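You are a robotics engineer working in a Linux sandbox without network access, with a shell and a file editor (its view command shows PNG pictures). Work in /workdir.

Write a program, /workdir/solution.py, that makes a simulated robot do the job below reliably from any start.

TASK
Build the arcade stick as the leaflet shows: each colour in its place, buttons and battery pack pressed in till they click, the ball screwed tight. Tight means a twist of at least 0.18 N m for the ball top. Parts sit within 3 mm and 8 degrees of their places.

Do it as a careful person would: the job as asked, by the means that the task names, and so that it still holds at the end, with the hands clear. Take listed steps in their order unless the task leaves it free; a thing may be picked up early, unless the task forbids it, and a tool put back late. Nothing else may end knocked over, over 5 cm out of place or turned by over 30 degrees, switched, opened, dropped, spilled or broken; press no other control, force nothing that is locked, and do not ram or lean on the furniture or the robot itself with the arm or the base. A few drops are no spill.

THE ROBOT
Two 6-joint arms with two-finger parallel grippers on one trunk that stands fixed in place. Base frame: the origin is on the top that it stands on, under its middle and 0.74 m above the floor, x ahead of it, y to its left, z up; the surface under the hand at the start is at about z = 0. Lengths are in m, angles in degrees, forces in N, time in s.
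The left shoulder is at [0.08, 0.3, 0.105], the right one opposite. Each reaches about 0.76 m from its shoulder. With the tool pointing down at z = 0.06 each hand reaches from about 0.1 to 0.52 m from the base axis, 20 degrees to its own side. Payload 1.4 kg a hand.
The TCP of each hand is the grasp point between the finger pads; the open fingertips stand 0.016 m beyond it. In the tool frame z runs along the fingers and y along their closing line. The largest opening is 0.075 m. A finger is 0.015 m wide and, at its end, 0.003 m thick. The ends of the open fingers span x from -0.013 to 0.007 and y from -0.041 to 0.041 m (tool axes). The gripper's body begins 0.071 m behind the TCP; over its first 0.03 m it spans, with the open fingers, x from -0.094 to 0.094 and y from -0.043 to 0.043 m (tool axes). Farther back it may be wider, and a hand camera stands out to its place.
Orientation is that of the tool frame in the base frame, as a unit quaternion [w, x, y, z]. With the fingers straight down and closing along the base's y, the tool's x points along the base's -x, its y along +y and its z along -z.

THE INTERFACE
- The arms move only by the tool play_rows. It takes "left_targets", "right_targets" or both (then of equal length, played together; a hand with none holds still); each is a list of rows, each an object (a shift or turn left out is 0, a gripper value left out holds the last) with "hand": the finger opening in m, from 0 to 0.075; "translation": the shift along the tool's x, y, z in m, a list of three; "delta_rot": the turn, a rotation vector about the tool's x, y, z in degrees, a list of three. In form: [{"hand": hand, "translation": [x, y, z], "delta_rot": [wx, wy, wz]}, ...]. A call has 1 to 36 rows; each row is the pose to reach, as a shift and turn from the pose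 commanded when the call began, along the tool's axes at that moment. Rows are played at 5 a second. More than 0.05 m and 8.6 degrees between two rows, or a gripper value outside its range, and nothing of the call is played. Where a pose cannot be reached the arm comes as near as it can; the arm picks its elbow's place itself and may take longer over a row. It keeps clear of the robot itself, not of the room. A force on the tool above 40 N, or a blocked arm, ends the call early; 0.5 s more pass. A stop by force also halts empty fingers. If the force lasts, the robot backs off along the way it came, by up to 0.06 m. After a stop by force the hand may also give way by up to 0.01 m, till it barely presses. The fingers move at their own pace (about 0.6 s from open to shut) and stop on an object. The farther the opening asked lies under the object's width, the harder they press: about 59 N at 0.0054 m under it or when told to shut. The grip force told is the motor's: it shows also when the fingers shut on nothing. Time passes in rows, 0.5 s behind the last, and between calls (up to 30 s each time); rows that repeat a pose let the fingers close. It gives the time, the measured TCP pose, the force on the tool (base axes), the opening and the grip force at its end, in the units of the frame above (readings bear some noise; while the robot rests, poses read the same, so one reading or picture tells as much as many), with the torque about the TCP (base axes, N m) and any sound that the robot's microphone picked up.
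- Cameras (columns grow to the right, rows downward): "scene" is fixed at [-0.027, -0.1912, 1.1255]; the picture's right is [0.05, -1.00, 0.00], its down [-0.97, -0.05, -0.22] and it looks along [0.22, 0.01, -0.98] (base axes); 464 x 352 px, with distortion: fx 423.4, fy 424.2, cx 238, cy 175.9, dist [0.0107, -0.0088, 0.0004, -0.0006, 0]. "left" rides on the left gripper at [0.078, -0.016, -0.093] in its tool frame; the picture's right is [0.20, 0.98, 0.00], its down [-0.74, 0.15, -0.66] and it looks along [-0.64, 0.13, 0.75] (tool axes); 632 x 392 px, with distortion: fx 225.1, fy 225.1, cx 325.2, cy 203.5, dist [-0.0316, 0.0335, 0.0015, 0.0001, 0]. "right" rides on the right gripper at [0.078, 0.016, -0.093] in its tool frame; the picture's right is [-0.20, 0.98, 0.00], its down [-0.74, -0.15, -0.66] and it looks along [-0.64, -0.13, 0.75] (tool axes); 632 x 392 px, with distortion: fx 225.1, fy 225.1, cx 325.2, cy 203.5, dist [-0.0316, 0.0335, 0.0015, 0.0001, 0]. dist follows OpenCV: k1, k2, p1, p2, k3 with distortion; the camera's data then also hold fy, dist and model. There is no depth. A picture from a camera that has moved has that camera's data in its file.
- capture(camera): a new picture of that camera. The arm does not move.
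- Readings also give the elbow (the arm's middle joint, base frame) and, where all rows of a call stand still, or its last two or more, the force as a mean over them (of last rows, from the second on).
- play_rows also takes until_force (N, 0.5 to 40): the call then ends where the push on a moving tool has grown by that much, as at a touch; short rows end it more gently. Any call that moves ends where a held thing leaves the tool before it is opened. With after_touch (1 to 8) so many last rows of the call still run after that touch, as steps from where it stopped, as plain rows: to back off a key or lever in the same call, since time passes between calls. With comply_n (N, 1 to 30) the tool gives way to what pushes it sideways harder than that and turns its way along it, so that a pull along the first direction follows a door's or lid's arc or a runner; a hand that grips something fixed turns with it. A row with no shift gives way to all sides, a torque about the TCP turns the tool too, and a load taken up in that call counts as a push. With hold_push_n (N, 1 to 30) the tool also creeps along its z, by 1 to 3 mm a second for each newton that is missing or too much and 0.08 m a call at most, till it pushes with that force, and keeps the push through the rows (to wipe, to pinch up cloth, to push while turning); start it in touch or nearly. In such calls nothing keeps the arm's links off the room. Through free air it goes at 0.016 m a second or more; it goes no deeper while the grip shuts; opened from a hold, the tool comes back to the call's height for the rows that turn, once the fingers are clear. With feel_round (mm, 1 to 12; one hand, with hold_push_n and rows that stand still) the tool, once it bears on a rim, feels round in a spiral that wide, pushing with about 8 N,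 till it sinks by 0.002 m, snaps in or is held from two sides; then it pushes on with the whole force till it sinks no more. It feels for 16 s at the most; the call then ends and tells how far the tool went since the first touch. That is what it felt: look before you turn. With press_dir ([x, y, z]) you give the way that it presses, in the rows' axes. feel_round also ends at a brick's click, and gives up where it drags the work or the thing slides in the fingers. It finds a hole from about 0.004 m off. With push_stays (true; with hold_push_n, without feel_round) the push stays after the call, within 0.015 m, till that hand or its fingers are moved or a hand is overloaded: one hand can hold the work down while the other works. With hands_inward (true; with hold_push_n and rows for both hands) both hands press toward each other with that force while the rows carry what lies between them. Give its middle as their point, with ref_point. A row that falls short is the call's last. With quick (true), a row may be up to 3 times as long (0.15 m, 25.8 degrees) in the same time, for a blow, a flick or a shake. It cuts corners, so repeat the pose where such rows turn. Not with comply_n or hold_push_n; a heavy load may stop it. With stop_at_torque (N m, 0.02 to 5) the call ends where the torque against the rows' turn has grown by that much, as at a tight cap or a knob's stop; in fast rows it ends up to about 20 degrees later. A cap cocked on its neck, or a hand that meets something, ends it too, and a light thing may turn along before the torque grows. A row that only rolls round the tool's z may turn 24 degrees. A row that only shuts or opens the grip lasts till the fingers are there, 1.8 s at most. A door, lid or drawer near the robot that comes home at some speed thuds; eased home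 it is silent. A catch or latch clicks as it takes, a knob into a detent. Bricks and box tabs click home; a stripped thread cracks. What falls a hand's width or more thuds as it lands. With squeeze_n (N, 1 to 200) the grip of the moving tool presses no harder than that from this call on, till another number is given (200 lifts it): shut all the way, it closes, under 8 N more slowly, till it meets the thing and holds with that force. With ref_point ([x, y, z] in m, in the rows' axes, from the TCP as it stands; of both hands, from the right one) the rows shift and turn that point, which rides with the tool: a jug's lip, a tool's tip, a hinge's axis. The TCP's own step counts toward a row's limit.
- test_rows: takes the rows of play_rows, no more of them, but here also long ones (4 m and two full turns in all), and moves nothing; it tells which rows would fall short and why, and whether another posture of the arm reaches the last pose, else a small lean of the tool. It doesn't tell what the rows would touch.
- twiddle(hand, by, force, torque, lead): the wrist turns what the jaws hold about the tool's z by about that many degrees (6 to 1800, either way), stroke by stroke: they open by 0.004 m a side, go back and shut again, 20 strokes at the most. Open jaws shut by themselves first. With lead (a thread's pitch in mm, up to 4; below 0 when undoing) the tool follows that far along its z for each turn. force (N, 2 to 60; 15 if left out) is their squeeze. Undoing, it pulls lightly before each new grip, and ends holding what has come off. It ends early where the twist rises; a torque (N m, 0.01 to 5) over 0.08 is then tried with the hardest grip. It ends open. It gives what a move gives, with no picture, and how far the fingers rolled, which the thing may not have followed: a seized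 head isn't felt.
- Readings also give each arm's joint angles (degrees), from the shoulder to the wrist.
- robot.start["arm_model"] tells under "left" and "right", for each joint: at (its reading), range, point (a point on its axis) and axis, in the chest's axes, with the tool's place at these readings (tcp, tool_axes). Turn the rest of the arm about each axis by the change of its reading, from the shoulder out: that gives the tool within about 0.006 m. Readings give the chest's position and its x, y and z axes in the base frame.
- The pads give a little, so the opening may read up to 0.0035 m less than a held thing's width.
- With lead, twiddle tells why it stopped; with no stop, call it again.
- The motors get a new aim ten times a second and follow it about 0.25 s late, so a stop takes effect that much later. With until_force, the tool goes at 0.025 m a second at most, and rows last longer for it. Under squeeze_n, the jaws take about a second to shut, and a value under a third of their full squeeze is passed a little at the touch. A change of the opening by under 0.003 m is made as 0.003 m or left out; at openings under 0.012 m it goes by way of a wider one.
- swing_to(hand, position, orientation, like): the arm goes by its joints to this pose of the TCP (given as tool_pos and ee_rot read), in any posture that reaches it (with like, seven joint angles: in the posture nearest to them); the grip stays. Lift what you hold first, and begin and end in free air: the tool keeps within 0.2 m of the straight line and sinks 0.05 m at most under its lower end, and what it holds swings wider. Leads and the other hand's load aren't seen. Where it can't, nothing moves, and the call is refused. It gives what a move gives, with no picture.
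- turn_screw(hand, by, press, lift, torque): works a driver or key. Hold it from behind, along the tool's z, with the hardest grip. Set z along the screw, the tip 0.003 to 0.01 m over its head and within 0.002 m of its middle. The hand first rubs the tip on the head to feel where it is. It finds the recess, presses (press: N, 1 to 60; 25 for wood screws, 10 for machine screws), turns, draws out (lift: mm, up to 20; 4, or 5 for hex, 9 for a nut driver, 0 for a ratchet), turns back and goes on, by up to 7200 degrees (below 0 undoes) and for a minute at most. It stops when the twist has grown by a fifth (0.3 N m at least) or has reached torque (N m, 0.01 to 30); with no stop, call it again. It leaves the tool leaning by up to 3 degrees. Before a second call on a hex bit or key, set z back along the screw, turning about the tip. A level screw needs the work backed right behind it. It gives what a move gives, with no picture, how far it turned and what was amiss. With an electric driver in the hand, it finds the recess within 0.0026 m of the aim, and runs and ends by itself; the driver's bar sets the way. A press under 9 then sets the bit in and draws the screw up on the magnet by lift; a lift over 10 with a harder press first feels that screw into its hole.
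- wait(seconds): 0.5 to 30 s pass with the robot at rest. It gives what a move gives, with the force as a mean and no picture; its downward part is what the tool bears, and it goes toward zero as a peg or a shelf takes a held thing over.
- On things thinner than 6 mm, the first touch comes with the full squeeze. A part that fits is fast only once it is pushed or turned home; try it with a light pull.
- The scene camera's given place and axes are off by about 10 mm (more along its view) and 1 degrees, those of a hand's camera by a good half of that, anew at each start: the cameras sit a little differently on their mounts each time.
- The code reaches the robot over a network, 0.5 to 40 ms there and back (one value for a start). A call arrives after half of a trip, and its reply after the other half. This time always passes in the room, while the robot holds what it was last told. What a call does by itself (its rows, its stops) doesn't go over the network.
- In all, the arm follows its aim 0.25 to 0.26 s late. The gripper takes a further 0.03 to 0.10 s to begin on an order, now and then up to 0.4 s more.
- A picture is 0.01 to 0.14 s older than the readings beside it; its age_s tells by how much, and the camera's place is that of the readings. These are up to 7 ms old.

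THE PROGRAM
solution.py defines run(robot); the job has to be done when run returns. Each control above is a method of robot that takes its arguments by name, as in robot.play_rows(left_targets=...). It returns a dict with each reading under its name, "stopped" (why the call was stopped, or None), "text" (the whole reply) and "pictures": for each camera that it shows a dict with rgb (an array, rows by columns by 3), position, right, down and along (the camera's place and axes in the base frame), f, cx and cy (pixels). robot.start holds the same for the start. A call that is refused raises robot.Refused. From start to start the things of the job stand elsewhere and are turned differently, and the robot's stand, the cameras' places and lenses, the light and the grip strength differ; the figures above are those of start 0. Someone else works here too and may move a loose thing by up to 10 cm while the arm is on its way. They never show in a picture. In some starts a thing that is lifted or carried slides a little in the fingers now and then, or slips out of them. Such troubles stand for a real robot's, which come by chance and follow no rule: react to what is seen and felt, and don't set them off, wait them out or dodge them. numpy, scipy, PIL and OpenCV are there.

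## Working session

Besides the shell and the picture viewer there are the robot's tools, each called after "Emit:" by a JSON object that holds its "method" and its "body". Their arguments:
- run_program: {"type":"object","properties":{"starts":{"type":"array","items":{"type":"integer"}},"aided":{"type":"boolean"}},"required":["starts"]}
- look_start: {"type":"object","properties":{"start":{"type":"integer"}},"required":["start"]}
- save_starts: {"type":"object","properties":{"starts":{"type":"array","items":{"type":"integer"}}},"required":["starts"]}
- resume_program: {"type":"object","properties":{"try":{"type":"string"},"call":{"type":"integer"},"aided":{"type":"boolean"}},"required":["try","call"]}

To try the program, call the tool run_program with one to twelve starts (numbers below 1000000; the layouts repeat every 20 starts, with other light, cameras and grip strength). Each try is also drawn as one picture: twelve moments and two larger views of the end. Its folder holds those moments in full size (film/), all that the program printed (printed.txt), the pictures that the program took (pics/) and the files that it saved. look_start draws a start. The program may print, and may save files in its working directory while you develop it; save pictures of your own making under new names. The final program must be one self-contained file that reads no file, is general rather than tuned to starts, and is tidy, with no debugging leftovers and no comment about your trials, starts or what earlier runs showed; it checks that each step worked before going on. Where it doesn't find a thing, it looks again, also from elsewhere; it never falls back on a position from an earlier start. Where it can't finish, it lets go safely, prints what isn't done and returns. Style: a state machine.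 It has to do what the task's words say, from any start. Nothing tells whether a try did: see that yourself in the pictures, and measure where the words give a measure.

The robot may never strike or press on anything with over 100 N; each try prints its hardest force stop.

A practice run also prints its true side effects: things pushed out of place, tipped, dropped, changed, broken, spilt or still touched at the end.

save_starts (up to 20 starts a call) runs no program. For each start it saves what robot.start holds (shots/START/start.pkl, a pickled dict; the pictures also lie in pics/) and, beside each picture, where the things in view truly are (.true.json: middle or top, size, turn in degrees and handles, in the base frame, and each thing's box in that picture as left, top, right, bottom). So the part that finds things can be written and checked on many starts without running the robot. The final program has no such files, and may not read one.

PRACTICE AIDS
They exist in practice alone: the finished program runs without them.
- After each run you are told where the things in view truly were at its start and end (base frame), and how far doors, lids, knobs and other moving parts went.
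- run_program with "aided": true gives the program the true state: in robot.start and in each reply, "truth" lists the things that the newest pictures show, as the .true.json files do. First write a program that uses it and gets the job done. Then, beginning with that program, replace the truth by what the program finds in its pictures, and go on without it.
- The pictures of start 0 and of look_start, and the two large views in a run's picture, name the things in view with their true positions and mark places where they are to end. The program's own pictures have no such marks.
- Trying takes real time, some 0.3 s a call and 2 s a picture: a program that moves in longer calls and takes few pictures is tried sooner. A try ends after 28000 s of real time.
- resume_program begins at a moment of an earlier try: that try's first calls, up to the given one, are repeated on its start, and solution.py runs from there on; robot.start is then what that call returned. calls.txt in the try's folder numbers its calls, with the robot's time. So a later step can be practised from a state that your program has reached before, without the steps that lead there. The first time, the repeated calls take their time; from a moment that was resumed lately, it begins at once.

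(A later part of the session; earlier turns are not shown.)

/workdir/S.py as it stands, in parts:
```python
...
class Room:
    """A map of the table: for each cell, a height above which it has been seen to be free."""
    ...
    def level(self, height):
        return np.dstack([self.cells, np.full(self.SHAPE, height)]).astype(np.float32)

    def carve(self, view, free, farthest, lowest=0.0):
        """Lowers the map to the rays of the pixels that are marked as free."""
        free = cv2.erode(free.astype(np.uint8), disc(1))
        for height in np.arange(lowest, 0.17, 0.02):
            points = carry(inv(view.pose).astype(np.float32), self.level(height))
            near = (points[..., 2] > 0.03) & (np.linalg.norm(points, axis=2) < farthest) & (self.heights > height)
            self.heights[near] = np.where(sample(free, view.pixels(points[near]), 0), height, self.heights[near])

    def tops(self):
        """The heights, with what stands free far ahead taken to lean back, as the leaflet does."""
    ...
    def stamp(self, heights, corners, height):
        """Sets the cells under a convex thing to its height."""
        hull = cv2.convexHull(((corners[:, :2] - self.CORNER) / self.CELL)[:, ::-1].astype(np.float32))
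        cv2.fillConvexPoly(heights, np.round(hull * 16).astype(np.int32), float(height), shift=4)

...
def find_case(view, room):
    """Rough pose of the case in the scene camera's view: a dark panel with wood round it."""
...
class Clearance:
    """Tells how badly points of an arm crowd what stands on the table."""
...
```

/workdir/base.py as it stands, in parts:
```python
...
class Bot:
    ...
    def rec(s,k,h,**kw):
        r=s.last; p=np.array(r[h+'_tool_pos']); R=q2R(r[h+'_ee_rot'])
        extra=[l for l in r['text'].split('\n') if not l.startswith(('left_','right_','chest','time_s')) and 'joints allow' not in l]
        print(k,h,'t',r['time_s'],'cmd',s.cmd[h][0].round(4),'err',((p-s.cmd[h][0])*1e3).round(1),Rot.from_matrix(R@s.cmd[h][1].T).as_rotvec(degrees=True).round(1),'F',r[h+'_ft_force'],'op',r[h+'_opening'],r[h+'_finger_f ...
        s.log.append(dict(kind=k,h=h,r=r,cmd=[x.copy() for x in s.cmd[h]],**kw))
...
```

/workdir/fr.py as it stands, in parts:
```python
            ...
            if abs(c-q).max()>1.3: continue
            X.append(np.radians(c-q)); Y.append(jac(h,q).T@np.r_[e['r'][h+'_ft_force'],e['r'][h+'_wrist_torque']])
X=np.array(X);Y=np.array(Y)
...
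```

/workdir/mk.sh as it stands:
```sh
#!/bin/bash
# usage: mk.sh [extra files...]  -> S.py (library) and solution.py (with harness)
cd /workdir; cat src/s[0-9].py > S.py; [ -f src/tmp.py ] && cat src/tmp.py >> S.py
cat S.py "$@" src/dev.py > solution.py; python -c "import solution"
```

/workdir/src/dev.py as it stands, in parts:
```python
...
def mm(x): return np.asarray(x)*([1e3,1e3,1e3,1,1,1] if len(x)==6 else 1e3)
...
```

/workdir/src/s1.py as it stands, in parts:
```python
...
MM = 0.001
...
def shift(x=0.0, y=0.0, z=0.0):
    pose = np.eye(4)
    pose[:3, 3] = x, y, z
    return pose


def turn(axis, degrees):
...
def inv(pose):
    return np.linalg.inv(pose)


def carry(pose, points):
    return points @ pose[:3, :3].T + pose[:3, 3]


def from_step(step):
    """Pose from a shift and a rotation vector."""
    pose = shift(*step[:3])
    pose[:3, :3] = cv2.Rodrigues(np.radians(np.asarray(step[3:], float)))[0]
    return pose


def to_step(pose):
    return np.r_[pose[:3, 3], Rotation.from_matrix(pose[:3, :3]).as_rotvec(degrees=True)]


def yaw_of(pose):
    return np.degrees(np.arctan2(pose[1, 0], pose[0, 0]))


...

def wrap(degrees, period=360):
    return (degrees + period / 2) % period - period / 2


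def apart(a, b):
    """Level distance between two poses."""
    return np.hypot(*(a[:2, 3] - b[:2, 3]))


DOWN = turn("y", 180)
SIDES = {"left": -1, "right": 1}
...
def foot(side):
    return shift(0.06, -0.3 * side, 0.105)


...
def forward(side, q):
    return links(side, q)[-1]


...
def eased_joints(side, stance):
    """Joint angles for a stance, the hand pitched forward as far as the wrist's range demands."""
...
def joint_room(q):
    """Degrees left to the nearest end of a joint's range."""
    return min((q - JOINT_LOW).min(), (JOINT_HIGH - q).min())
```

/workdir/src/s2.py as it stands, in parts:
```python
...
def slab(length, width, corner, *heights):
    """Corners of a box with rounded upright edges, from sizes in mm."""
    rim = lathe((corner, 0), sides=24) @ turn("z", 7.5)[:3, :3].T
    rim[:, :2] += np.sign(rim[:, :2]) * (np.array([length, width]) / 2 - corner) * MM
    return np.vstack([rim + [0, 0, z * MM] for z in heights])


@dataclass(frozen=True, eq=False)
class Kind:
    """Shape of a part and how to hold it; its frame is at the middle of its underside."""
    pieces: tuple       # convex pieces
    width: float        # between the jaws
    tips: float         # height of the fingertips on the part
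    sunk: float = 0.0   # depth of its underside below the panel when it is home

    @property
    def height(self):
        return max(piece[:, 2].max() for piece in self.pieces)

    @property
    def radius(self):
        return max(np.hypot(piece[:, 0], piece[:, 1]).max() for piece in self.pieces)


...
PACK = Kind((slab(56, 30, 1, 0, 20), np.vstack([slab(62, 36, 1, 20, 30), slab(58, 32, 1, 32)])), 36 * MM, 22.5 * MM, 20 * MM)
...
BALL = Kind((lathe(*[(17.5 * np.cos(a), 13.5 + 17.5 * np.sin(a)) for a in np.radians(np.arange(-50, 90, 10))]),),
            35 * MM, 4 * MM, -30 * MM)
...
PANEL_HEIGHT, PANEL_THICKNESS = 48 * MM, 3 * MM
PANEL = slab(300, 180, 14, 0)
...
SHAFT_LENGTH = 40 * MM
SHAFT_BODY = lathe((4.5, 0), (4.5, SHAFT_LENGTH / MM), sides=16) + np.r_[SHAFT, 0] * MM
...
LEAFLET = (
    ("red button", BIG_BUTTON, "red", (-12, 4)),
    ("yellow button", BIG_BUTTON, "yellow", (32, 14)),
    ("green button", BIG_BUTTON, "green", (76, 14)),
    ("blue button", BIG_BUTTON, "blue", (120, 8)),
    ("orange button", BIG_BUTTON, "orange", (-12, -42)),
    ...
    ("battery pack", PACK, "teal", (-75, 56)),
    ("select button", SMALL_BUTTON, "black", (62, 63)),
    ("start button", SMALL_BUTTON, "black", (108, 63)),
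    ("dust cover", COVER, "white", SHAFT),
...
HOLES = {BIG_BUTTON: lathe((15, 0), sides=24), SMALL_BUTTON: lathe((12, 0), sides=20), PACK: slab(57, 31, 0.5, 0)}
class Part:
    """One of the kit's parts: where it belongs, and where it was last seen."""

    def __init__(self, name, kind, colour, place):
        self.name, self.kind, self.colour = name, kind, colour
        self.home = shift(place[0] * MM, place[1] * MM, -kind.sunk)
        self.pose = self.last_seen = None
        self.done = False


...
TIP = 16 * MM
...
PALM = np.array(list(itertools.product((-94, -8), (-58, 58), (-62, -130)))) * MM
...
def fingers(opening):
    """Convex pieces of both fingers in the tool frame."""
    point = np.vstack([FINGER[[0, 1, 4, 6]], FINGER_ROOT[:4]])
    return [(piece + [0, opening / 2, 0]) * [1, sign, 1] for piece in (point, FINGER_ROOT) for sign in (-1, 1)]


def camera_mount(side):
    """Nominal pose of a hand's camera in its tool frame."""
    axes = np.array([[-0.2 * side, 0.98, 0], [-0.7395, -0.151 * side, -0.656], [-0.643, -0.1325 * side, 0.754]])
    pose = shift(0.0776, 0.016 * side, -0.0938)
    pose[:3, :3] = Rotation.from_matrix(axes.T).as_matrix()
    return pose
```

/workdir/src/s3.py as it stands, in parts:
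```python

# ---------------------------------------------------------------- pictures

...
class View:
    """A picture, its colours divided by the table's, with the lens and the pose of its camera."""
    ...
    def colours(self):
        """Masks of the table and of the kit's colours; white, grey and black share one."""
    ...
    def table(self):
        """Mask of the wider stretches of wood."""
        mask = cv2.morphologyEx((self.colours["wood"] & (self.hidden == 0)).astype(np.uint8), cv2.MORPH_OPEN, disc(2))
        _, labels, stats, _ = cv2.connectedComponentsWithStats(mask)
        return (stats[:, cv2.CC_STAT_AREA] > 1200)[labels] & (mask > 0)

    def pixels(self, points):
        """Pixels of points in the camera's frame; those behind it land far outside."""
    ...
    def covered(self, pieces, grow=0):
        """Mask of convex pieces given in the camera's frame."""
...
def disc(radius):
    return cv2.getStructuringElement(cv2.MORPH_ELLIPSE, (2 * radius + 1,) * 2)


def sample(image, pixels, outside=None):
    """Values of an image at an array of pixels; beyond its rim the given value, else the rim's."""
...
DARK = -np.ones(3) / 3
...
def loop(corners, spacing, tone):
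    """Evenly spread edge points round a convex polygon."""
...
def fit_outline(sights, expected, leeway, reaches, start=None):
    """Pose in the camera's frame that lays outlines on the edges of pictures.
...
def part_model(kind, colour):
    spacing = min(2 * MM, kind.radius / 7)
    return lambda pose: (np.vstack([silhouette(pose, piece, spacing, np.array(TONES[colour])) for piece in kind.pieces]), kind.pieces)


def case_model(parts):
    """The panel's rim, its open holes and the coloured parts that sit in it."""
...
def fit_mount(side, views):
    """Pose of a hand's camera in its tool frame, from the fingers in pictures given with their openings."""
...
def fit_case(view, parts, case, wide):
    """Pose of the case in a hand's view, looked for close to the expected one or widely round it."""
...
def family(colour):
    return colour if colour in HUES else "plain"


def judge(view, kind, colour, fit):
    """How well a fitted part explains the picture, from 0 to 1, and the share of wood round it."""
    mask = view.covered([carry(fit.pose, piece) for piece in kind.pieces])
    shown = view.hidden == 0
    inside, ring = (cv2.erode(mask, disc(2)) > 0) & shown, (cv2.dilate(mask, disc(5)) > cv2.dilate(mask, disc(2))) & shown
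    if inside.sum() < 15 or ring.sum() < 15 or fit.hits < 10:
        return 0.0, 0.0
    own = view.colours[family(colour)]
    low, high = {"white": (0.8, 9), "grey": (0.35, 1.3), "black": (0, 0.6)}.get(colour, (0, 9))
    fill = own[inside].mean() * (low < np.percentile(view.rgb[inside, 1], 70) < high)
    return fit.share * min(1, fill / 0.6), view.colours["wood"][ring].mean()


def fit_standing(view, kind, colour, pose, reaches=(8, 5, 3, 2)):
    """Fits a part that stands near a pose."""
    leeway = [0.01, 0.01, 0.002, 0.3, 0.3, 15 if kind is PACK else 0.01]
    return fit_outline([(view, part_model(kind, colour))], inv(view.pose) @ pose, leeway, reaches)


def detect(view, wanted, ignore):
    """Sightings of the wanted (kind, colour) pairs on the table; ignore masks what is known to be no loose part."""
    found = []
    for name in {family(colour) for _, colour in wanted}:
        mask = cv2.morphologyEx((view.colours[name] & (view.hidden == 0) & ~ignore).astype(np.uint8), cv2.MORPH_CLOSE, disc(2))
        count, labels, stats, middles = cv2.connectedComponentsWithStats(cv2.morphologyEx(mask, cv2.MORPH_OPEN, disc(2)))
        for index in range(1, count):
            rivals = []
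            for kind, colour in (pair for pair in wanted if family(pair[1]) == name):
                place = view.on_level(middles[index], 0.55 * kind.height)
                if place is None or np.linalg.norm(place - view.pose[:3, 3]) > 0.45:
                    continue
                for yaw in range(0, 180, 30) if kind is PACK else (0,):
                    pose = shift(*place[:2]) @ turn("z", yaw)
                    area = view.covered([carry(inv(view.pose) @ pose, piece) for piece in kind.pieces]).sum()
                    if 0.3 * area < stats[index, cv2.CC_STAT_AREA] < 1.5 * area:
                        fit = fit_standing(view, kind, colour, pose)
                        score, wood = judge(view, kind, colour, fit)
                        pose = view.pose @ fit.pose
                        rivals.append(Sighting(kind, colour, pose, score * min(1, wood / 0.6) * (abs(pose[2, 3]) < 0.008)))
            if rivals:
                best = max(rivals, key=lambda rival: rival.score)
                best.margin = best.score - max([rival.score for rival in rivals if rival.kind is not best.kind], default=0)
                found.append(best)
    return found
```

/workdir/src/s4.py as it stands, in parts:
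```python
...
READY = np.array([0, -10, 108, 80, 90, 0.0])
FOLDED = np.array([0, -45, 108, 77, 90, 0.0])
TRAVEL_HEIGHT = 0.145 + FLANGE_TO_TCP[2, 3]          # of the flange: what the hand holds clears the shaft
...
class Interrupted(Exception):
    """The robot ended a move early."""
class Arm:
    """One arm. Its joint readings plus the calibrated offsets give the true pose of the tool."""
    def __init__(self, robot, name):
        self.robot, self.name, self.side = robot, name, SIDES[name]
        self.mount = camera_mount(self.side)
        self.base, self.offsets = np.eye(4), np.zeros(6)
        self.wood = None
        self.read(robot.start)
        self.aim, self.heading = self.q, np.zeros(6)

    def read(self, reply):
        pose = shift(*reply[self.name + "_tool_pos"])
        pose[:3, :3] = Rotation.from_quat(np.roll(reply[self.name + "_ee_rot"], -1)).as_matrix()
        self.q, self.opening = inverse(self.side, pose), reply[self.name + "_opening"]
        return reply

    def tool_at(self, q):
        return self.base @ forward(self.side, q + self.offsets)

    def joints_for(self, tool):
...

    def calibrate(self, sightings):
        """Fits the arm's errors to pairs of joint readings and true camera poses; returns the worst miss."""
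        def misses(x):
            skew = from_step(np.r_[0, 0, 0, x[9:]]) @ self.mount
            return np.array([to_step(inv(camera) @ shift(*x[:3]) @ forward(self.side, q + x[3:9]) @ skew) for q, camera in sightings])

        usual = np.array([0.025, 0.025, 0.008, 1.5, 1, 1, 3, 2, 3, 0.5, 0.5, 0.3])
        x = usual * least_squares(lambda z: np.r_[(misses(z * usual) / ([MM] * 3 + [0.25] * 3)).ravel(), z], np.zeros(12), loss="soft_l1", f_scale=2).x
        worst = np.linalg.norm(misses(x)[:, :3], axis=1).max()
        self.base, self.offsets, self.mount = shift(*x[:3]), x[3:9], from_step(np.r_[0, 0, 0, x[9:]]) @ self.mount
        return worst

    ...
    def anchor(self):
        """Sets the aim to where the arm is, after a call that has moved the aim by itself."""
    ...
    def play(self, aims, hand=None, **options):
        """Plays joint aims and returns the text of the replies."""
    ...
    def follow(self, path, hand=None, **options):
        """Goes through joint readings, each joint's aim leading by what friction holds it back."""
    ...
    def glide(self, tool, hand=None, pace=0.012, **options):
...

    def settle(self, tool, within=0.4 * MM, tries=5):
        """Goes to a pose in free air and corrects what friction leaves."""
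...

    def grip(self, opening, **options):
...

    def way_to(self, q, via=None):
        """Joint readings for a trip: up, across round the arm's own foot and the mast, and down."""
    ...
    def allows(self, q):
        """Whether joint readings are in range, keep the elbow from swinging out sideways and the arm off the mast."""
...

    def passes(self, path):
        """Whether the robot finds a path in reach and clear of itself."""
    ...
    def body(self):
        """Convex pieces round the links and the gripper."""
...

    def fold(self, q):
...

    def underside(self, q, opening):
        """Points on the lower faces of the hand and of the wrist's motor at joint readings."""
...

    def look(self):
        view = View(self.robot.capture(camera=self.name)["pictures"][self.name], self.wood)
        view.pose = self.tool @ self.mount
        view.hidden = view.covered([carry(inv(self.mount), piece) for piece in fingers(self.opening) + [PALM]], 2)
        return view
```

Emit:
{"method": "run_program", "body": {"starts": [0], "aided": true}}

```text
start 0: the program ran to its end; ended at 6 s after 221 calls; force stops 0; side effects: none; picture: runs/010_start0/film.png
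truly, at the start (base frame, m): arcade stick case middle [0.211, -0.311, 0.044], turned -89.0 degrees; dust cover middle [0.346, -0.24, 0.004], turned -60.0 degrees; lever sleeve middle [0.386, -0.121, 0.011], turned -85.0 degrees; red arcade button middle [0.266, -0.523, 0.014], turned -98.0 degrees; yellow arcade button middle [0.173, -0.068, 0.014], turned -67.0 degrees; green arcade button middle [0.268, -0.648, 0.014], turned -116.0 degrees; blue arcade button middle [0.171, -0.125, 0.014], turned -88.0 degrees; orange arcade button middle [0.135, -0.615, 0.014], turned -91.0 degrees; white arcade button middle [0.245, -0.069, 0.014], turned -91.0 degrees; purple arcade button middle [0.257, -0.121, 0.014], turned -98.0 degrees; pink arcade button middle [0.074, -0.482, 0.014], turned -112.0 degrees; small black button middle [0.269, -0.589, 0.014], turned -85.0 degrees; small black button middle [0.319, -0.572, 0.014], turned -72.0 degrees; battery pack middle [0.373, -0.557, 0.016], turned -94.0 degrees; ball top middle [0.385, -0.044, 0.016], turned -97.0 degrees; leaflet middle [0.541, -0.339, 0.133], turned -95.0 degrees
truly, at the end (base frame, m): arcade stick case middle [0.211, -0.311, 0.044], turned -89.0 degrees; dust cover middle [0.346, -0.24, 0.004], turned -60.0 degrees; lever sleeve middle [0.386, -0.121, 0.011], turned -85.0 degrees; red arcade button middle [0.266, -0.523, 0.014], turned -98.0 degrees; yellow arcade button middle [0.173, -0.068, 0.014], turned -67.0 degrees; green arcade button middle [0.268, -0.648, 0.014], turned -116.0 degrees; blue arcade button middle [0.171, -0.125, 0.014], turned -88.0 degrees; orange arcade button middle [0.135, -0.615, 0.014], turned -91.0 degrees; white arcade button middle [0.245, -0.069, 0.014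], turned -91.0 degrees; purple arcade button middle [0.257, -0.121, 0.014], turned -98.0 degrees; pink arcade button middle [0.074, -0.482, 0.014], turned -112.0 degrees; small black button middle [0.269, -0.589, 0.014], turned -85.0 degrees; small black button middle [0.319, -0.572, 0.014], turned -72.0 degrees; battery pack middle [0.373, -0.557, 0.016], turned -94.0 degrees; ball top middle [0.385, -0.044, 0.016], turned -97.0 degrees; folded white t-shirt middle [0.294, 0.12, 0.031], turned -89.0 degrees
right hand would fall short: row 22, 23, 24, 25, 26, 27, 28 (row 22: the arm would meet the robot's body; short by 0.005 m and 0.0 degrees; no clear posture reaches the last pose from here)
END calls 1 pics 0 real 58 sim 3.0
```

```bash
cd /workdir; cat runs/010_start0/out.txt
```

```text
0.034  -8 144  139  129  104  134  175  175  139  129  134  144 
0.034   0 134  129  119   94  109  159  159  124  124  129  134 
0.034   8 124  124  114   84   89  144  144  109  114  119  129 
0.034  16 114  114  104   79   74  124  124   99  104  109  114 
0.034  24 104  104   94   74   69  109  109   84   94   99  104 
0.066  -8 144  134  129  104   99  159  159  129  129  134  144 
0.066   0 129  124  119   94   74  139  139  114  119  124  129 
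0.066   8 119  114  109   89   69  119  119   94  109  114  119 
0.066  16 114  109  104   89   69  104  104   89  104  109  114 
0.066  24 109  104   99   84   69   94   89   84   99  104  109 
0.1  -8 124  119  114   99   79  119  119   99  114  114  124 
0.1   0 119  114  109   94   74  104   99   94  109  109  119 
0.1   8 114  109  104   94   74   94   89   94  104  109  114 
0.1  16 109j 109  109   94   74   84   79   94  109  109  109j
0.1  24 999j 999j 109j  94j  79j  79j  79j  94j 109j 999j 999j
0.13  -8 109  104  104   94   74   79   79   94  104  104  104j
0.13   0 114j 104j 104   94   74j  69j  74j  94  104  104j 114j
0.13   8 149j 124j 104j  94j  84j  84j  84j  94j 109j 124j 149j
0.13  16 999j 999j 999j 154j 129j 124j 129j 154j 999j 999j 999j
0.13  24 999j 999j 999j 999j 999j 999j 999j 999j 999j 999j 999j
right hand would fall short: row 15, 16, 17, 18, 19, 20, 21, 22, 23, 24, 25, 26, 27, 28 (row 15: the arm would meet the robot's body; short by 0.007 m and 0.0 degrees; no clear posture reaches the last pose from here; it does with the tool turned by [-30.0, 0.0, 0.0] degrees about the base axes)
right hand would fall short: row 19, 20, 21, 22, 23, 24, 25, 26, 27, 28 (row 19: the arm would meet the robot's body; short by 0.005 m and 0.0 degrees; no clear posture reaches the last pose from here)
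right hand would fall short: row 22, 23, 24, 25, 26, 27, 28 (row 22: the arm would meet the robot's body; short by 0.005 m and 0.0 degrees; no clear posture reaches the last pose from here)
END calls 1 pics 0 real 58 sim 3.0
```

```bash
cd /workdir; python - <<'E'
import re
s=open('src/s4.py').read()
s=s.replace("""        self.mount = camera_mount(self.side)
        self.base, self.offsets = np.eye(4), np.zeros(6)
        self.wood = None
""","""        self.mount = self.sighted_mount = camera_mount(self.side)
        self.base, self.offsets = np.eye(4), np.zeros(6)
        self.wood = self.lens = None
""")
s=s.replace("skew = from_step(np.r_[0, 0, 0, x[9:]]) @ self.mount","skew = from_step(np.r_[0, 0, 0, x[9:]]) @ self.sighted_mount")
s=s.replace("x[3:9], from_step(np.r_[0, 0, 0, x[9:]]) @ self.mount","x[3:9], from_step(np.r_[0, 0, 0, x[9:]]) @ self.sighted_mount")
s=s.replace("""    def look(self):
        view = View(self.robot.capture(camera=self.name)["pictures"][self.name], self.wood)
""","""    def find_camera(self):
        \"\"\"Finds where the camera sits on the hand from the look of the fingers; returns whether they were made out.\"\"\"
        views = []
        for opening in (75, 55, 35, 15):
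            self.grip(opening * MM)
            views.append((self.look(), self.opening))
        fit = fit_mount(self.side, views)
        self.mount = self.sighted_mount = inv(fit.pose)
        self.lens = views[-1][0]
        hand = self.lens.covered([carry(fit.pose, piece) for piece in fingers(self.opening) + [PALM]])
        self.lens.hidden = cv2.dilate(np.pad(hand[1:-1, 1:-1], 1, constant_values=1), disc(20))
        return fit.share > 0.7

    def look(self):
        view = View(self.robot.capture(camera=self.name)["pictures"][self.name], self.wood)
""")
open('src/s4.py','w').write(s)
s=open('src/s2.py').read()
s=s.replace("""        self.pose = self.last_seen = None
        self.done = False
""","""        self.done = False
""").replace("One of the kit's parts: where it belongs, and where it was last seen.","One of the kit's parts and where it belongs.")
s=s.replace("""    @property
    def radius(self):
        return max(np.hypot(piece[:, 0], piece[:, 1]).max() for piece in self.pieces)
""","""    @property
    def radius(self):
        return max(np.hypot(piece[:, 0], piece[:, 1]).max() for piece in self.pieces)

    def grasp(self, tilt=0):
        \"\"\"Pose of the tool in the part's frame; it closes along the part's y and tilts about it.\"\"\"
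        return shift(z=self.tips + 7 * MM * abs(np.sin(np.radians(tilt)))) @ turn("y", tilt) @ DOWN @ shift(z=-TIP)
""")
open('src/s2.py','w').write(s)
E
cat > src/s6.py <<'E'


class Bench:
    """The arms and what is known of the table."""

    def __init__(self, robot):
        self.robot = robot
        self.arms = [Arm(robot, name) for name in SIDES]
        self.parts = [Part(*step) for step in LEAFLET]
        self.room = Room()
        self.case = None
        self.things = []      # sightings of loose parts
        self.spots = self.room.level(0.015)[::4, ::4].reshape(-1, 3).astype(float)
        self.interest = np.zeros(len(self.spots))
        self.busy = None      # the arm that isn't parked

    def overview(self, picture=None):
        """Finds the case and the bare table in a picture of the scene camera."""
        view = View(picture or self.robot.capture(camera="scene")["pictures"]["scene"])
        view.hidden = view.covered([carry(inv(view.pose), piece) for arm in self.arms for piece in arm.body()], 2)
        self.room.carve(view, view.table(), 2)
        rough = find_case(view, self.room)
        fit = fit_outline([(view, case_model(self.parts))], inv(view.pose) @ rough, [0.02, 0.02, 1e-4, 0.01, 0.01, 4], (8, 5, 3, 2))
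        self.case = level(view.pose @ fit.pose, PANEL_HEIGHT)

    def clearance(self, but=None):
        heights = self.room.tops()
        self.room.stamp(heights, carry(self.case, slab(306, 186, 14, 0)), PANEL_HEIGHT)
        self.room.stamp(heights, carry(self.case, SHAFT_BODY), PANEL_HEIGHT + SHAFT_LENGTH)
        for thing in self.things:
            if thing is not but:
                self.room.stamp(heights, carry(thing.pose, np.vstack(thing.kind.pieces)), thing.kind.height)
        return Clearance(self.room, heights)

    def park(self):
        if self.busy:
            self.travel(self.busy, READY)
            self.busy.fold(FOLDED)
            self.busy = None

    def travel(self, arm, q, hand=None):
        """Takes an arm to joint readings by the clearest of a few ways, the other arm parked."""
        if self.busy is not arm:
            self.park()
            arm.fold(READY)
            self.busy = arm
        clearance, opening = self.clearance(), max(arm.opening, hand or 0)
        azimuths = arm.side * np.array([arm.q[0], q[0], (arm.q[0] + q[0]) / 2, 0])
        vias = [None] + [(foot(arm.side) @ turn("z", azimuth) @ shift(0.26))[:2, 3] for azimuth in azimuths]
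        ways = [arm.way_to(q, via=via) for via in vias]
        costs = [clearance.cost([arm.underside(step, opening) for step in way]).max() + 0.1 * len(way) for way in ways]
        for index in np.argsort(costs):
            if arm.passes(ways[index]):
                return arm.follow(ways[index], hand)
        raise Interrupted("no clear way")

    def vantages(self, arm):
        """Joint readings from which a hand's camera can look over the table."""
        stances = [np.r_[(foot(arm.side) @ turn("z", azimuth) @ shift(out))[:2, 3], TRAVEL_HEIGHT, 180, 0, roll]
                   for azimuth in range(-90, 76, 15) for out in (0.2, 0.28, 0.36, 0.42) for roll in range(-105, 106, 35)]
        joints = [eased_joints(arm.side, stance) - arm.offsets for stance in stances]
        joints = np.array([q for q in joints if arm.allows(q) and arm.tool_at(q)[0, 3] > 0.08])
        return joints[self.clearance().cost([arm.underside(q, arm.opening) for q in joints]) < 0.1]

    def in_sight(self, arm, q, points):
        """How well the hand's camera would see each point from joint readings, from 0 to 1."""
        camera = arm.tool_at(q) @ arm.mount
        local = carry(inv(camera), points)
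        seen = sample(arm.lens.hidden, arm.lens.pixels(local), 1) == 0
        share = (PANEL_HEIGHT - points[:, 2:]) / (camera[2, 3] - points[:, 2:])
        seen &= (share[:, 0] < 0.01) | ~self.on_case(points + share * (camera[:3, 3] - points))
        return seen * np.clip((0.42 - np.linalg.norm(local, axis=1)) / 0.15, 0, 1)

    def on_case(self, points, margin=0.0):
        return (np.abs(carry(inv(self.case), points)[:, :2]) < PANEL[:, :2].max(0) + margin).all(1)

    def landmarks(self):
        """Points on the panel's rim and at its holes."""
        return carry(self.case, np.vstack([loop(PANEL, 0.02, DARK)[:, 0]] + [[np.r_[part.home[:2, 3], 0]] * 3 for part in self.parts]))

    def visit(self, arm, vantages, gains):
        """Looks from the best of some vantages that the arm can get to."""
        for index in np.argsort(gains)[::-1][:6]:
            try:
                self.travel(arm, vantages[index], 15 * MM)
                return arm.look()
            except Interrupted:
                continue
        return None

    def calibrate(self, arm):
        """Learns an arm's errors from views of the case; returns whether enough of them agreed."""
        views, sightings = [], []
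        while len(views) < 8 and len(sightings) < 4:
            vantages, landmarks = self.vantages(arm), self.landmarks()
            novelty = [np.prod([min(1, 0.2 + np.abs(q - used) @ [1, 1, 0, 0, 0, 0.6] / 70) for used, _ in views]) for q in vantages]
            view = self.visit(arm, vantages, np.array([self.in_sight(arm, q, landmarks).sum() for q in vantages]) * novelty)
            if view is None:
                break
            views.append((arm.q, view))
            fit = fit_case(view, self.parts, self.case, wide=True)
            if fit.hits > 130 and fit.share > 0.75:
                sightings.append((arm.q, self.case @ inv(fit.pose)))
                worst = arm.calibrate(sightings)
        if len(sightings) < 2 or worst > 5 * MM:
            return False
        arm.wood = np.median([view.wood for _, view in views], axis=0)
        for q, view in views:
            view.pose = arm.tool_at(q) @ arm.mount
            self.take_in(arm, q, view)
        return True

    def take_in(self, arm, q, view):
        """Brings the list of loose parts and the map up to date with a hand's view."""
        camera = inv(view.pose)
        self.things = [thing for thing in self.things if not is_gone(view, thing)]
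        wanted = {(part.kind, part.colour) for part in self.parts if not part.done}
        case = view.covered([carry(camera @ self.case, slab(300, 180, 14, 0, -PANEL_HEIGHT / MM))], 3) > 0
        for seen in detect(view, wanted, case):
            same = [thing for thing in self.things if apart(thing.pose, seen.pose) < 0.02]
            if seen.score > 0.45 and all(seen.worth > thing.worth for thing in same):
                self.things = [thing for thing in self.things if thing not in same] + [seen]
        known = view.covered([carry(camera @ thing.pose, piece) for thing in self.things for piece in thing.kind.pieces], 7)
        self.room.carve(view, view.table() | ((known > 0) & (view.hidden == 0)), 0.5)
        self.interest *= 1 - 0.7 * self.in_sight(arm, q, self.spots)

    def wonder(self, near=None):
        """Marks where loose parts may lie: round a place, or anywhere within reach."""
        reach = np.min([np.linalg.norm(self.spots[:, :2] - foot(side)[:2, 3], axis=1) for side in SIDES.values()], axis=0)
        possible = (reach > 0.05) & (reach < 0.55) & (self.spots[:, 0] > 0) & ~self.on_case(self.spots)
        centre, spread = (self.case, 0.45) if near is None else (near, 0.12)
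        distance = np.linalg.norm(self.spots[:, :2] - centre[:2, 3], axis=1)
        self.interest = possible * (0.03 + 1 / (1 + (distance / spread) ** 6))

    def explore(self, arms):
        """Takes the view that shows most of what is of interest; returns whether there was one."""
        offers = []
        for arm in arms:
            vantages = self.vantages(arm)
            gains = np.array([self.in_sight(arm, q, self.spots) @ self.interest for q in vantages])
            offers.append((gains.max(initial=0) * (1.5 if arm is self.busy else 1), arm, vantages, gains))
        _, arm, vantages, gains = max(offers, key=lambda offer: offer[0])
        view = self.visit(arm, vantages, gains)
        if view is not None:
            self.take_in(arm, arm.q, view)
        return view is not None

    def find(self, part):
        """The best sighting of a part, or None."""
        return max((thing for thing in self.things if thing.kind is part.kind and thing.colour == part.colour),
                   key=lambda thing: thing.worth, default=None)

    def stances(self, arm, kind, places, grasp, rise, opening, clearance):
        """Costs and poses, best first, of the places where an arm can hold a part and rise from it."""
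        found = []
        for place in places:
            joints = [arm.joints_for(shift(z=z) @ place @ grasp) for z in (0, rise)]
            room = min(joint_room(q) for q in joints)
            if room > 3 and all(arm.allows(q) for q in joints):
                cost = clearance.cost([arm.underside(q, opening) for q in joints]).max() + max(0, 12 - room) + abs(joints[0][5]) / 100
                cost += 100 * max(0, 0.17 - apart(forward(arm.side, joints[0]), foot(arm.side))) * abs(abs(joints[0][5]) - 40) / 20
                found.append((cost, place))
        return sorted(found, key=lambda stance: stance[0])

    def reaches(self, arm, tool, rise):
        """Whether the robot finds a pose, the rise from it and some room round it clear of itself."""
        inward = (foot(arm.side) - forward(arm.side, arm.joints_for(tool)))[:3, 3] * [1, 1, 0]
        poses = [shift(z=rise) @ tool, tool, shift(*0.008 * inward / np.linalg.norm(inward) - [0, 0, 0.01]) @ tool]
        joints = [arm.joints_for(pose) for pose in poses]
        wide = eased_joints(arm.side, np.r_[(foot(arm.side) @ turn("z", arm.side * joints[0][0]) @ shift(0.26))[:2, 3], TRAVEL_HEIGHT, 180, 0, arm.side * joints[0][5]])
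        return arm.passes([READY, wide] + joints)
E
python - <<'E'
s=open('/workdir/src/s1.py').read()
s=s.replace('''def wrap(degrees''','''def level(pose, height):
    """A pose stood upright at a height."""
    return shift(*pose[:2, 3], height) @ turn("z", yaw_of(pose))


def wrap(degrees''')
open('/workdir/src/s1.py','w').write(s)
s=open('/workdir/src/s3.py').read()
s=s.replace('''@dataclass
class Sighting:
    kind: Kind
    colour: str
    pose: np.ndarray
    score: float
''','''@dataclass(eq=False)
class Sighting:
    kind: Kind
    colour: str
    pose: np.ndarray
    score: float      # how well the part explains the picture, from 0 to 1
    distance: float   # from the camera

    @property
    def worth(self):
        return self.score / (0.1 + self.distance)
''')
s=s.replace("score * min(1, wood / 0.6) * (abs(pose[2, 3]) < 0.008)))","score * min(1, wood / 0.6) * (abs(pose[2, 3]) < 0.008), np.linalg.norm(fit.pose[:3, 3])))")
s=s.replace('''    own = view.colours[family(colour)]
''','''    if mask[[0, -1]].any() or mask[:, [0, -1]].any() or shown[mask > 0].mean() < 0.7:
        return 0.0, 0.0
    own = view.colours[family(colour)]
''')
s+='''

def is_gone(view, thing):
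    """Whether a view shows bare table where a part was seen."""
    pose = inv(view.pose) @ thing.pose
    mask = view.covered([carry(pose, piece) for piece in thing.kind.pieces], 3) > 0
    if np.linalg.norm(pose[:3, 3]) > 0.35 or mask[[0, -1]].any() or mask[:, [0, -1]].any() or not mask.any():
        return False
    return (view.colours["wood"] & (view.hidden == 0))[mask].mean() > 0.85
'''
open('/workdir/src/s3.py','w').write(s)
E
cat > src/x3.py <<'E'
HOVER=.05
def true_pose(robot,b,part):
    n={'select button':'small black button','start button':'small black button','sleeve':'lever sleeve'}.get(part.name,part.name.replace(' button',' arcade button'))
    c=robot.alltruth['arcade stick case'][-1]; t=robot.alltruth[n][0]
    return level(b.case@inv(shift(*c['centre'][:2],.048)@turn('z',c['yaw']))@shift(*t['centre'][:2])@turn('z',t['yaw']),0)
def setup(robot):
    b=Bench(robot); b.overview(robot.start['pictures']['scene'])
    for a in b.arms: a.follow(a.way_to(READY)); a.fold(FOLDED)
    b.overview(); b.wonder()
    for a in b.arms: print(a.name,a.find_camera())
    for a in b.arms:
        print('cal',b.calibrate(a),mm(a.base[:3,3]),a.offsets)
        for k in range(2): b.explore([a])
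    for p in b.parts:
        t=b.find(p)
        try: print(p.name,t and (round(t.score,2),round(1e3*apart(t.pose,true_pose(robot,b,p)))))
        except KeyError: print(p.name,'no truth')
    return b
def turned(kind,pose): return [pose@turn('z',y) for y in range(0,360,180 if kind is PACK else 10)]
def best(b,kind,pose,rise,opening,cl,arms):
    O=sorted([(c,a,p) for a in arms for c,p in b.stances(a,kind,turned(kind,pose),kind.grasp(),rise,opening,cl)],key=lambda o:o[0])
    for c,a,p in O[:12]:
        if b.reaches(a,p@kind.grasp(),rise): print('  stance',a.name,round(c,1),round(yaw_of(p))); return a,p
    return None,None
def pick(robot,b,part,arms):
    kind=part.kind; place=true_pose(robot,b,part); b.things=[t for t in b.things if apart(t.pose,place)>.02]; op=kind.width+.02; G=kind.grasp()
    a,place=best(b,kind,place,HOVER,op,b.clearance(),arms)
    if a is None: return None,None
    b.travel(a,a.joints_for(shift(z=HOVER)@place@G),op); low=kind.height-kind.tips+.004
    for lift in (low,0):
        v=a.look(); f=fit_standing(v,kind,part.colour,place); p=v.pose@f.pose; print('  seen',mm(p[:3,3]-place[:3,3]),f.hits,round(f.share,2)); place=level(p,p[2,3])
        a.settle(shift(z=lift)@place@G,within=.0008); print('  at',mm(to_step(inv(shift(z=lift)@place@G)@a.tool)))
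    v=a.look(); a.grip(0); held=inv(a.tool)@place; print('  shut',mm([a.opening]),robot.last[a.name+'_finger_force'],mm(to_step(G@held))); held[1,3]=0
    v=a.look(); a.glide(shift(z=.04)@a.tool); v=a.look(); f=fit_held(v,a,part,held); held=a.mount@f.pose; print('  held',mm(to_step(G@held)),f.hits,round(f.share,2))
    return a,held
def fit_held(v,a,part,held):
    return fit_outline([(v,part_model(part.kind,part.colour))],inv(a.mount)@held,[.002,.0007,.001,.3,1,.5],(5,3,2))
def bring(robot,b,part,a,held):
    kind=part.kind; entry=kind.sunk+(0 if kind in HOLES else SHAFT_LENGTH)
    _,home=best(b,kind,b.case@part.home,entry+.015,kind.width+.008,b.clearance(),[a]); rel=inv(b.case)@home
    b.travel(a,a.joints_for(shift(z=entry+.015)@home@inv(held)))
    for lift in (.003,.003):
        v=a.look(); f=fit_held(v,a,part,held); print('  held',mm(to_step(kind.grasp()@a.mount@f.pose)),f.hits,round(f.share,2))
        v.hidden|=v.covered([carry(inv(a.mount)@held,p) for p in kind.pieces],3)
        f=fit_case(v,b.parts,b.case,False); case=v.pose@f.pose; print('  case',mm(to_step(inv(b.case)@case)),f.hits,round(f.share,2),mm(f.doubt))
        goal=case@shift(z=entry+lift)@rel@inv(held); n=robot.n; a.settle(goal); print('  at',mm(to_step(inv(goal)@a.tool)),robot.n-n)
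    return case@rel@inv(held)
def state(robot,a,goal,tag): print('  '+tag,mm(to_step(inv(goal)@a.tool)),'aim',mm(to_step(inv(goal)@a.tool_at(a.aim))[:3]),'F',robot.last[a.name+'_ft_force'],'op',mm([a.opening]))
def experiment(robot):
    b=setup(robot)
    for i in (0,1,8,9,11,12,13):
        part=b.parts[i]; kind=part.kind; print('==',part.name)
        entry=kind.sunk+(0 if kind in HOLES else SHAFT_LENGTH)
        arms=[a for a in b.arms if b.stances(a,kind,turned(kind,b.case@part.home),kind.grasp(),entry+.015,kind.width,b.clearance())]
        a,held=pick(robot,b,part,arms)
        if a is None: print('no grasp'); continue
        try:
            goal=bring(robot,b,part,a,held)
            if kind in HOLES:
                for z in (.008,0,-.008,-.016,-.024,-.032,-.04):
                    t=a.play([a.aim+(a.joints_for(shift(z=z)@goal)-a.joints_for(shift(z=z+(.011 if z>0 else .008))@goal))]*2); state(robot,a,goal,'z%d'%(z*1e3))
                    if 'click' in t: break
            elif kind is BALL:
                for z in (.008,.004,0):
                    a.play([a.aim+(a.joints_for(shift(z=z)@goal)-a.joints_for(shift(z=z+.005)@goal))]*2); state(robot,a,goal,'z%d'%(z*1e3))
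                a.look()
                for k in range(3):
                    r=a.read(robot.twiddle(hand=a.name,by=1800,force=20,torque=.25,lead=1)); state(robot,a,goal,'tw'); a.look()
                a.anchor()
            else:
                for z in (entry-.01,0,-.004): a.glide(shift(z=z)@goal,pace=.005); state(robot,a,goal,'z%d'%(z*1e3))
            a.look(); a.glide(shift(z=.0005)@a.tool); state(robot,a,goal,'eased')
        except Interrupted as e: print('INT',e)
        a.grip(kind.width+.009); state(robot,a,goal,'open'); a.glide(shift(z=.045)@goal); a.look(); part.done=True
    b.park()
E
./mk.sh src/x3.py
```

```text
(no output)
```

Emit:
{"method": "run_program", "body": {"starts": [10,3,6], "aided": true}}

```text
start 10: the program ran to its end; ended at 220 s after 202 calls; force stops 1, the hardest at 44 N; side effects: none; picture: runs/011_start10/film.png
truly, at the start (base frame, m): arcade stick case middle [0.263, -0.042, 0.044], turned -87.0 degrees; dust cover middle [0.315, 0.162, 0.004], turned -71.0 degrees; lever sleeve middle [0.321, 0.269, 0.011], turned -81.0 degrees; red arcade button middle [0.245, -0.243, 0.014], turned -92.0 degrees; yellow arcade button middle [0.099, 0.126, 0.014], turned -113.0 degrees; green arcade button middle [0.241, -0.299, 0.014], turned -98.0 degrees; blue arcade button middle [0.182, 0.209, 0.014], turned -117.0 degrees; orange arcade button middle [0.118, -0.171, 0.014], turned -61.0 degrees; white arcade button middle [0.372, 0.247, 0.014], turned -76.0 degrees; purple arcade button middle [0.256, 0.216, 0.014], turned -84.0 degrees; pink arcade button middle [0.177, -0.242, 0.014], turned -95.0 degrees; small black button middle [0.353, -0.241, 0.014], turned -106.0 degrees; small black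 button middle [0.315, -0.34, 0.014], turned -70.0 degrees; battery pack middle [0.386, -0.316, 0.016], turned -105.0 degrees; ball top middle [0.393, 0.186, 0.016], turned -113.0 degrees; folded white t-shirt middle [0.294, 0.42, 0.031], turned -89.0 degrees
truly, at the end (base frame, m): arcade stick case middle [0.345, -0.27, 0.044], turned -146.0 degrees; dust cover middle [0.315, 0.162, 0.004], turned -71.0 degrees; lever sleeve middle [0.321, 0.269, 0.011], turned -81.0 degrees; red arcade button middle [0.34, -0.421, 0.014], turned 103.0 degrees; yellow arcade button middle [0.088, 0.143, 0.014], turned -63.0 degrees; green arcade button middle [-0.058, -0.351, 0.014], turned -118.0 degrees; blue arcade button middle [0.182, 0.209, 0.014], turned -117.0 degrees; orange arcade button middle [0.118, -0.171, 0.014], turned -61.0 degrees; white arcade button middle [0.372, 0.247, 0.014], turned -76.0 degrees; purple arcade button middle [0.256, 0.216, 0.014], turned -84.0 degrees; pink arcade button middle [0.177, -0.242, 0.014], turned -95.0 degrees; small black button middle [0.478, -0.421, 0.014], turned 112.0 degrees; small black button middle [-0.017, -0.179, 0.014], turned 25.0 degrees; battery pack middle [0.571, -0.4, 0.016], turned 101.0 degrees; ball top middle [0.393, 0.186, 0.016], turned -113.0 degrees; folded white t-shirt middle [0.294, 0.42, 0.031], turned -89.0 degrees
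   [202 play_rows] hardest press of base, trunk or arm so far: 37 N / stops so far: 1, the hardest at 44 N
END calls 202 pics 38 real 179 sim 220.3

start 3: the program ran to its end; ended at 569 s after 291 calls; force stops 0; side effects: none; picture: runs/011_start3/film.png
truly, at the start (base frame, m): arcade stick case middle [0.258, -0.023, 0.044], turned -85.0 degrees; dust cover middle [0.321, 0.182, 0.004], turned -110.0 degrees; lever sleeve middle [0.404, 0.112, 0.011], turned -113.0 degrees; red arcade button middle [0.371, -0.252, 0.014], turned -89.0 degrees; yellow arcade button middle [0.124, 0.21, 0.014], turned -115.0 degrees; green arcade button middle [0.25, -0.266, 0.014], turned -74.0 degrees; blue arcade button middle [0.076, 0.077, 0.014], turned -71.0 degrees; orange arcade button middle [0.141, -0.298, 0.014], turned -71.0 degrees; white arcade button middle [0.217, 0.247, 0.014], turned -110.0 degrees; purple arcade button middle [0.239, 0.181, 0.014], turned -122.0 degrees; pink arcade button middle [0.094, -0.152, 0.014], turned -96.0 degrees; small black button middle [0.307, -0.25, 0.014], turned -68.0 degrees; small black button middle [0.324, -0.332, 0.014], turned -55.0 degrees; battery pack middle [0.466, -0.236, 0.016], turned -75.0 degrees; ball top middle [0.392, 0.252, 0.016], turned -99.0 degrees; folded white t-shirt middle [0.294, 0.42, 0.031], turned -89.0 degrees
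truly, at the end (base frame, m): arcade stick case middle [0.258, -0.023, 0.044], turned -85.0 degrees; dust cover middle [0.228, 0.069, 0.05], turned 18.0 degrees; lever sleeve middle [0.228, 0.069, 0.065], turned 18.0 degrees; red arcade button middle [0.261, -0.013, 0.053], turned -108.0 degrees; yellow arcade button middle [0.124, 0.21, 0.014], turned -115.0 degrees; green arcade button middle [0.25, -0.266, 0.014], turned -74.0 degrees; blue arcade button middle [0.076, 0.077, 0.014], turned -71.0 degrees; orange arcade button middle [0.141, -0.298, 0.014], turned -71.0 degrees; white arcade button middle [0.217, 0.247, 0.014], turned -110.0 degrees; purple arcade button middle [0.239, 0.181, 0.014], turned -122.0 degrees; pink arcade button middle [0.094, -0.152, 0.014], turned -96.0 degrees; small black button middle [0.326, -0.079, 0.046], turned -115.0 degrees; small black button middle [0.324, -0.332, 0.014], turned -55.0 degrees; battery pack middle [0.466, -0.236, 0.016], turned -75.0 degrees; ball top middle [0.227, 0.069, 0.096], turned -139.0 degrees; leaflet middle [0.547, 0.058, 0.133], turned -87.0 degrees
Refused: row 22 steps farther than a row can; nothing moved
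END calls 290 pics 69 real 548 sim 568.8

start 6: the program ran to its end; ended at 615 s after 329 calls; force stops 0; side effects: as small0 is still touched; picture: runs/011_start6/film.png
truly, at the start (base frame, m): arcade stick case middle [0.252, -0.027, 0.044], turned -97.0 degrees; dust cover middle [0.369, 0.179, 0.004], turned -92.0 degrees; lever sleeve middle [0.315, 0.178, 0.011], turned -107.0 degrees; red arcade button middle [0.245, -0.245, 0.014], turned -70.0 degrees; yellow arcade button middle [0.098, 0.127, 0.014], turned -71.0 degrees; green arcade button middle [0.255, -0.329, 0.014], turned -72.0 degrees; blue arcade button middle [0.193, 0.208, 0.014], turned -69.0 degrees; orange arcade button middle [0.188, -0.299, 0.014], turned -81.0 degrees; white arcade button middle [0.274, 0.231, 0.014], turned -88.0 degrees; purple arcade button middle [0.262, 0.181, 0.014], turned -92.0 degrees; pink arcade button middle [0.099, -0.162, 0.014], turned -90.0 degrees; small black button middle [0.391, -0.199, 0.014], turned -81.0 degrees; small black button middle [0.444, -0.276, 0.014], turned -80.0 degrees; battery pack middle [0.376, -0.272, 0.016], turned -86.0 degrees; ball top middle [0.383, 0.254, 0.016], turned -99.0 degrees; folded white t-shirt middle [0.294, 0.42, 0.031], turned -89.0 degrees
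truly, at the end (base frame, m): arcade stick case middle [0.292, -0.071, 0.044], turned -97.0 degrees; dust cover middle [0.282, 0.026, 0.05], turned 108.0 degrees; lever sleeve middle [0.282, 0.026, 0.065], turned 76.0 degrees; red arcade button middle [0.298, -0.06, 0.046], turned 74.0 degrees; yellow arcade button middle [0.303, -0.104, 0.047], turned -19.0 degrees; green arcade button middle [0.255, -0.329, 0.014], turned -72.0 degrees; blue arcade button middle [0.193, 0.208, 0.014], turned -69.0 degrees; orange arcade button middle [0.188, -0.299, 0.014], turned -81.0 degrees; white arcade button middle [0.274, 0.231, 0.014], turned -88.0 degrees; purple arcade button middle [0.262, 0.181, 0.014], turned -92.0 degrees; pink arcade button middle [0.099, -0.162, 0.014], turned -90.0 degrees; small black button middle [0.211, -0.302, 0.238], turned -81.0 degrees; small black button middle [0.444, -0.276, 0.014], turned -80.0 degrees; battery pack middle [0.376, -0.272, 0.016], turned -86.0 degrees; ball top middle [0.282, 0.026, 0.097], turned 107.0 degrees; leaflet middle [0.552, 0.025, 0.133], turned -94.0 degrees
Refused: row 14 steps farther than a row can; nothing moved
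END calls 328 pics 78 real 759 sim 615.1
```

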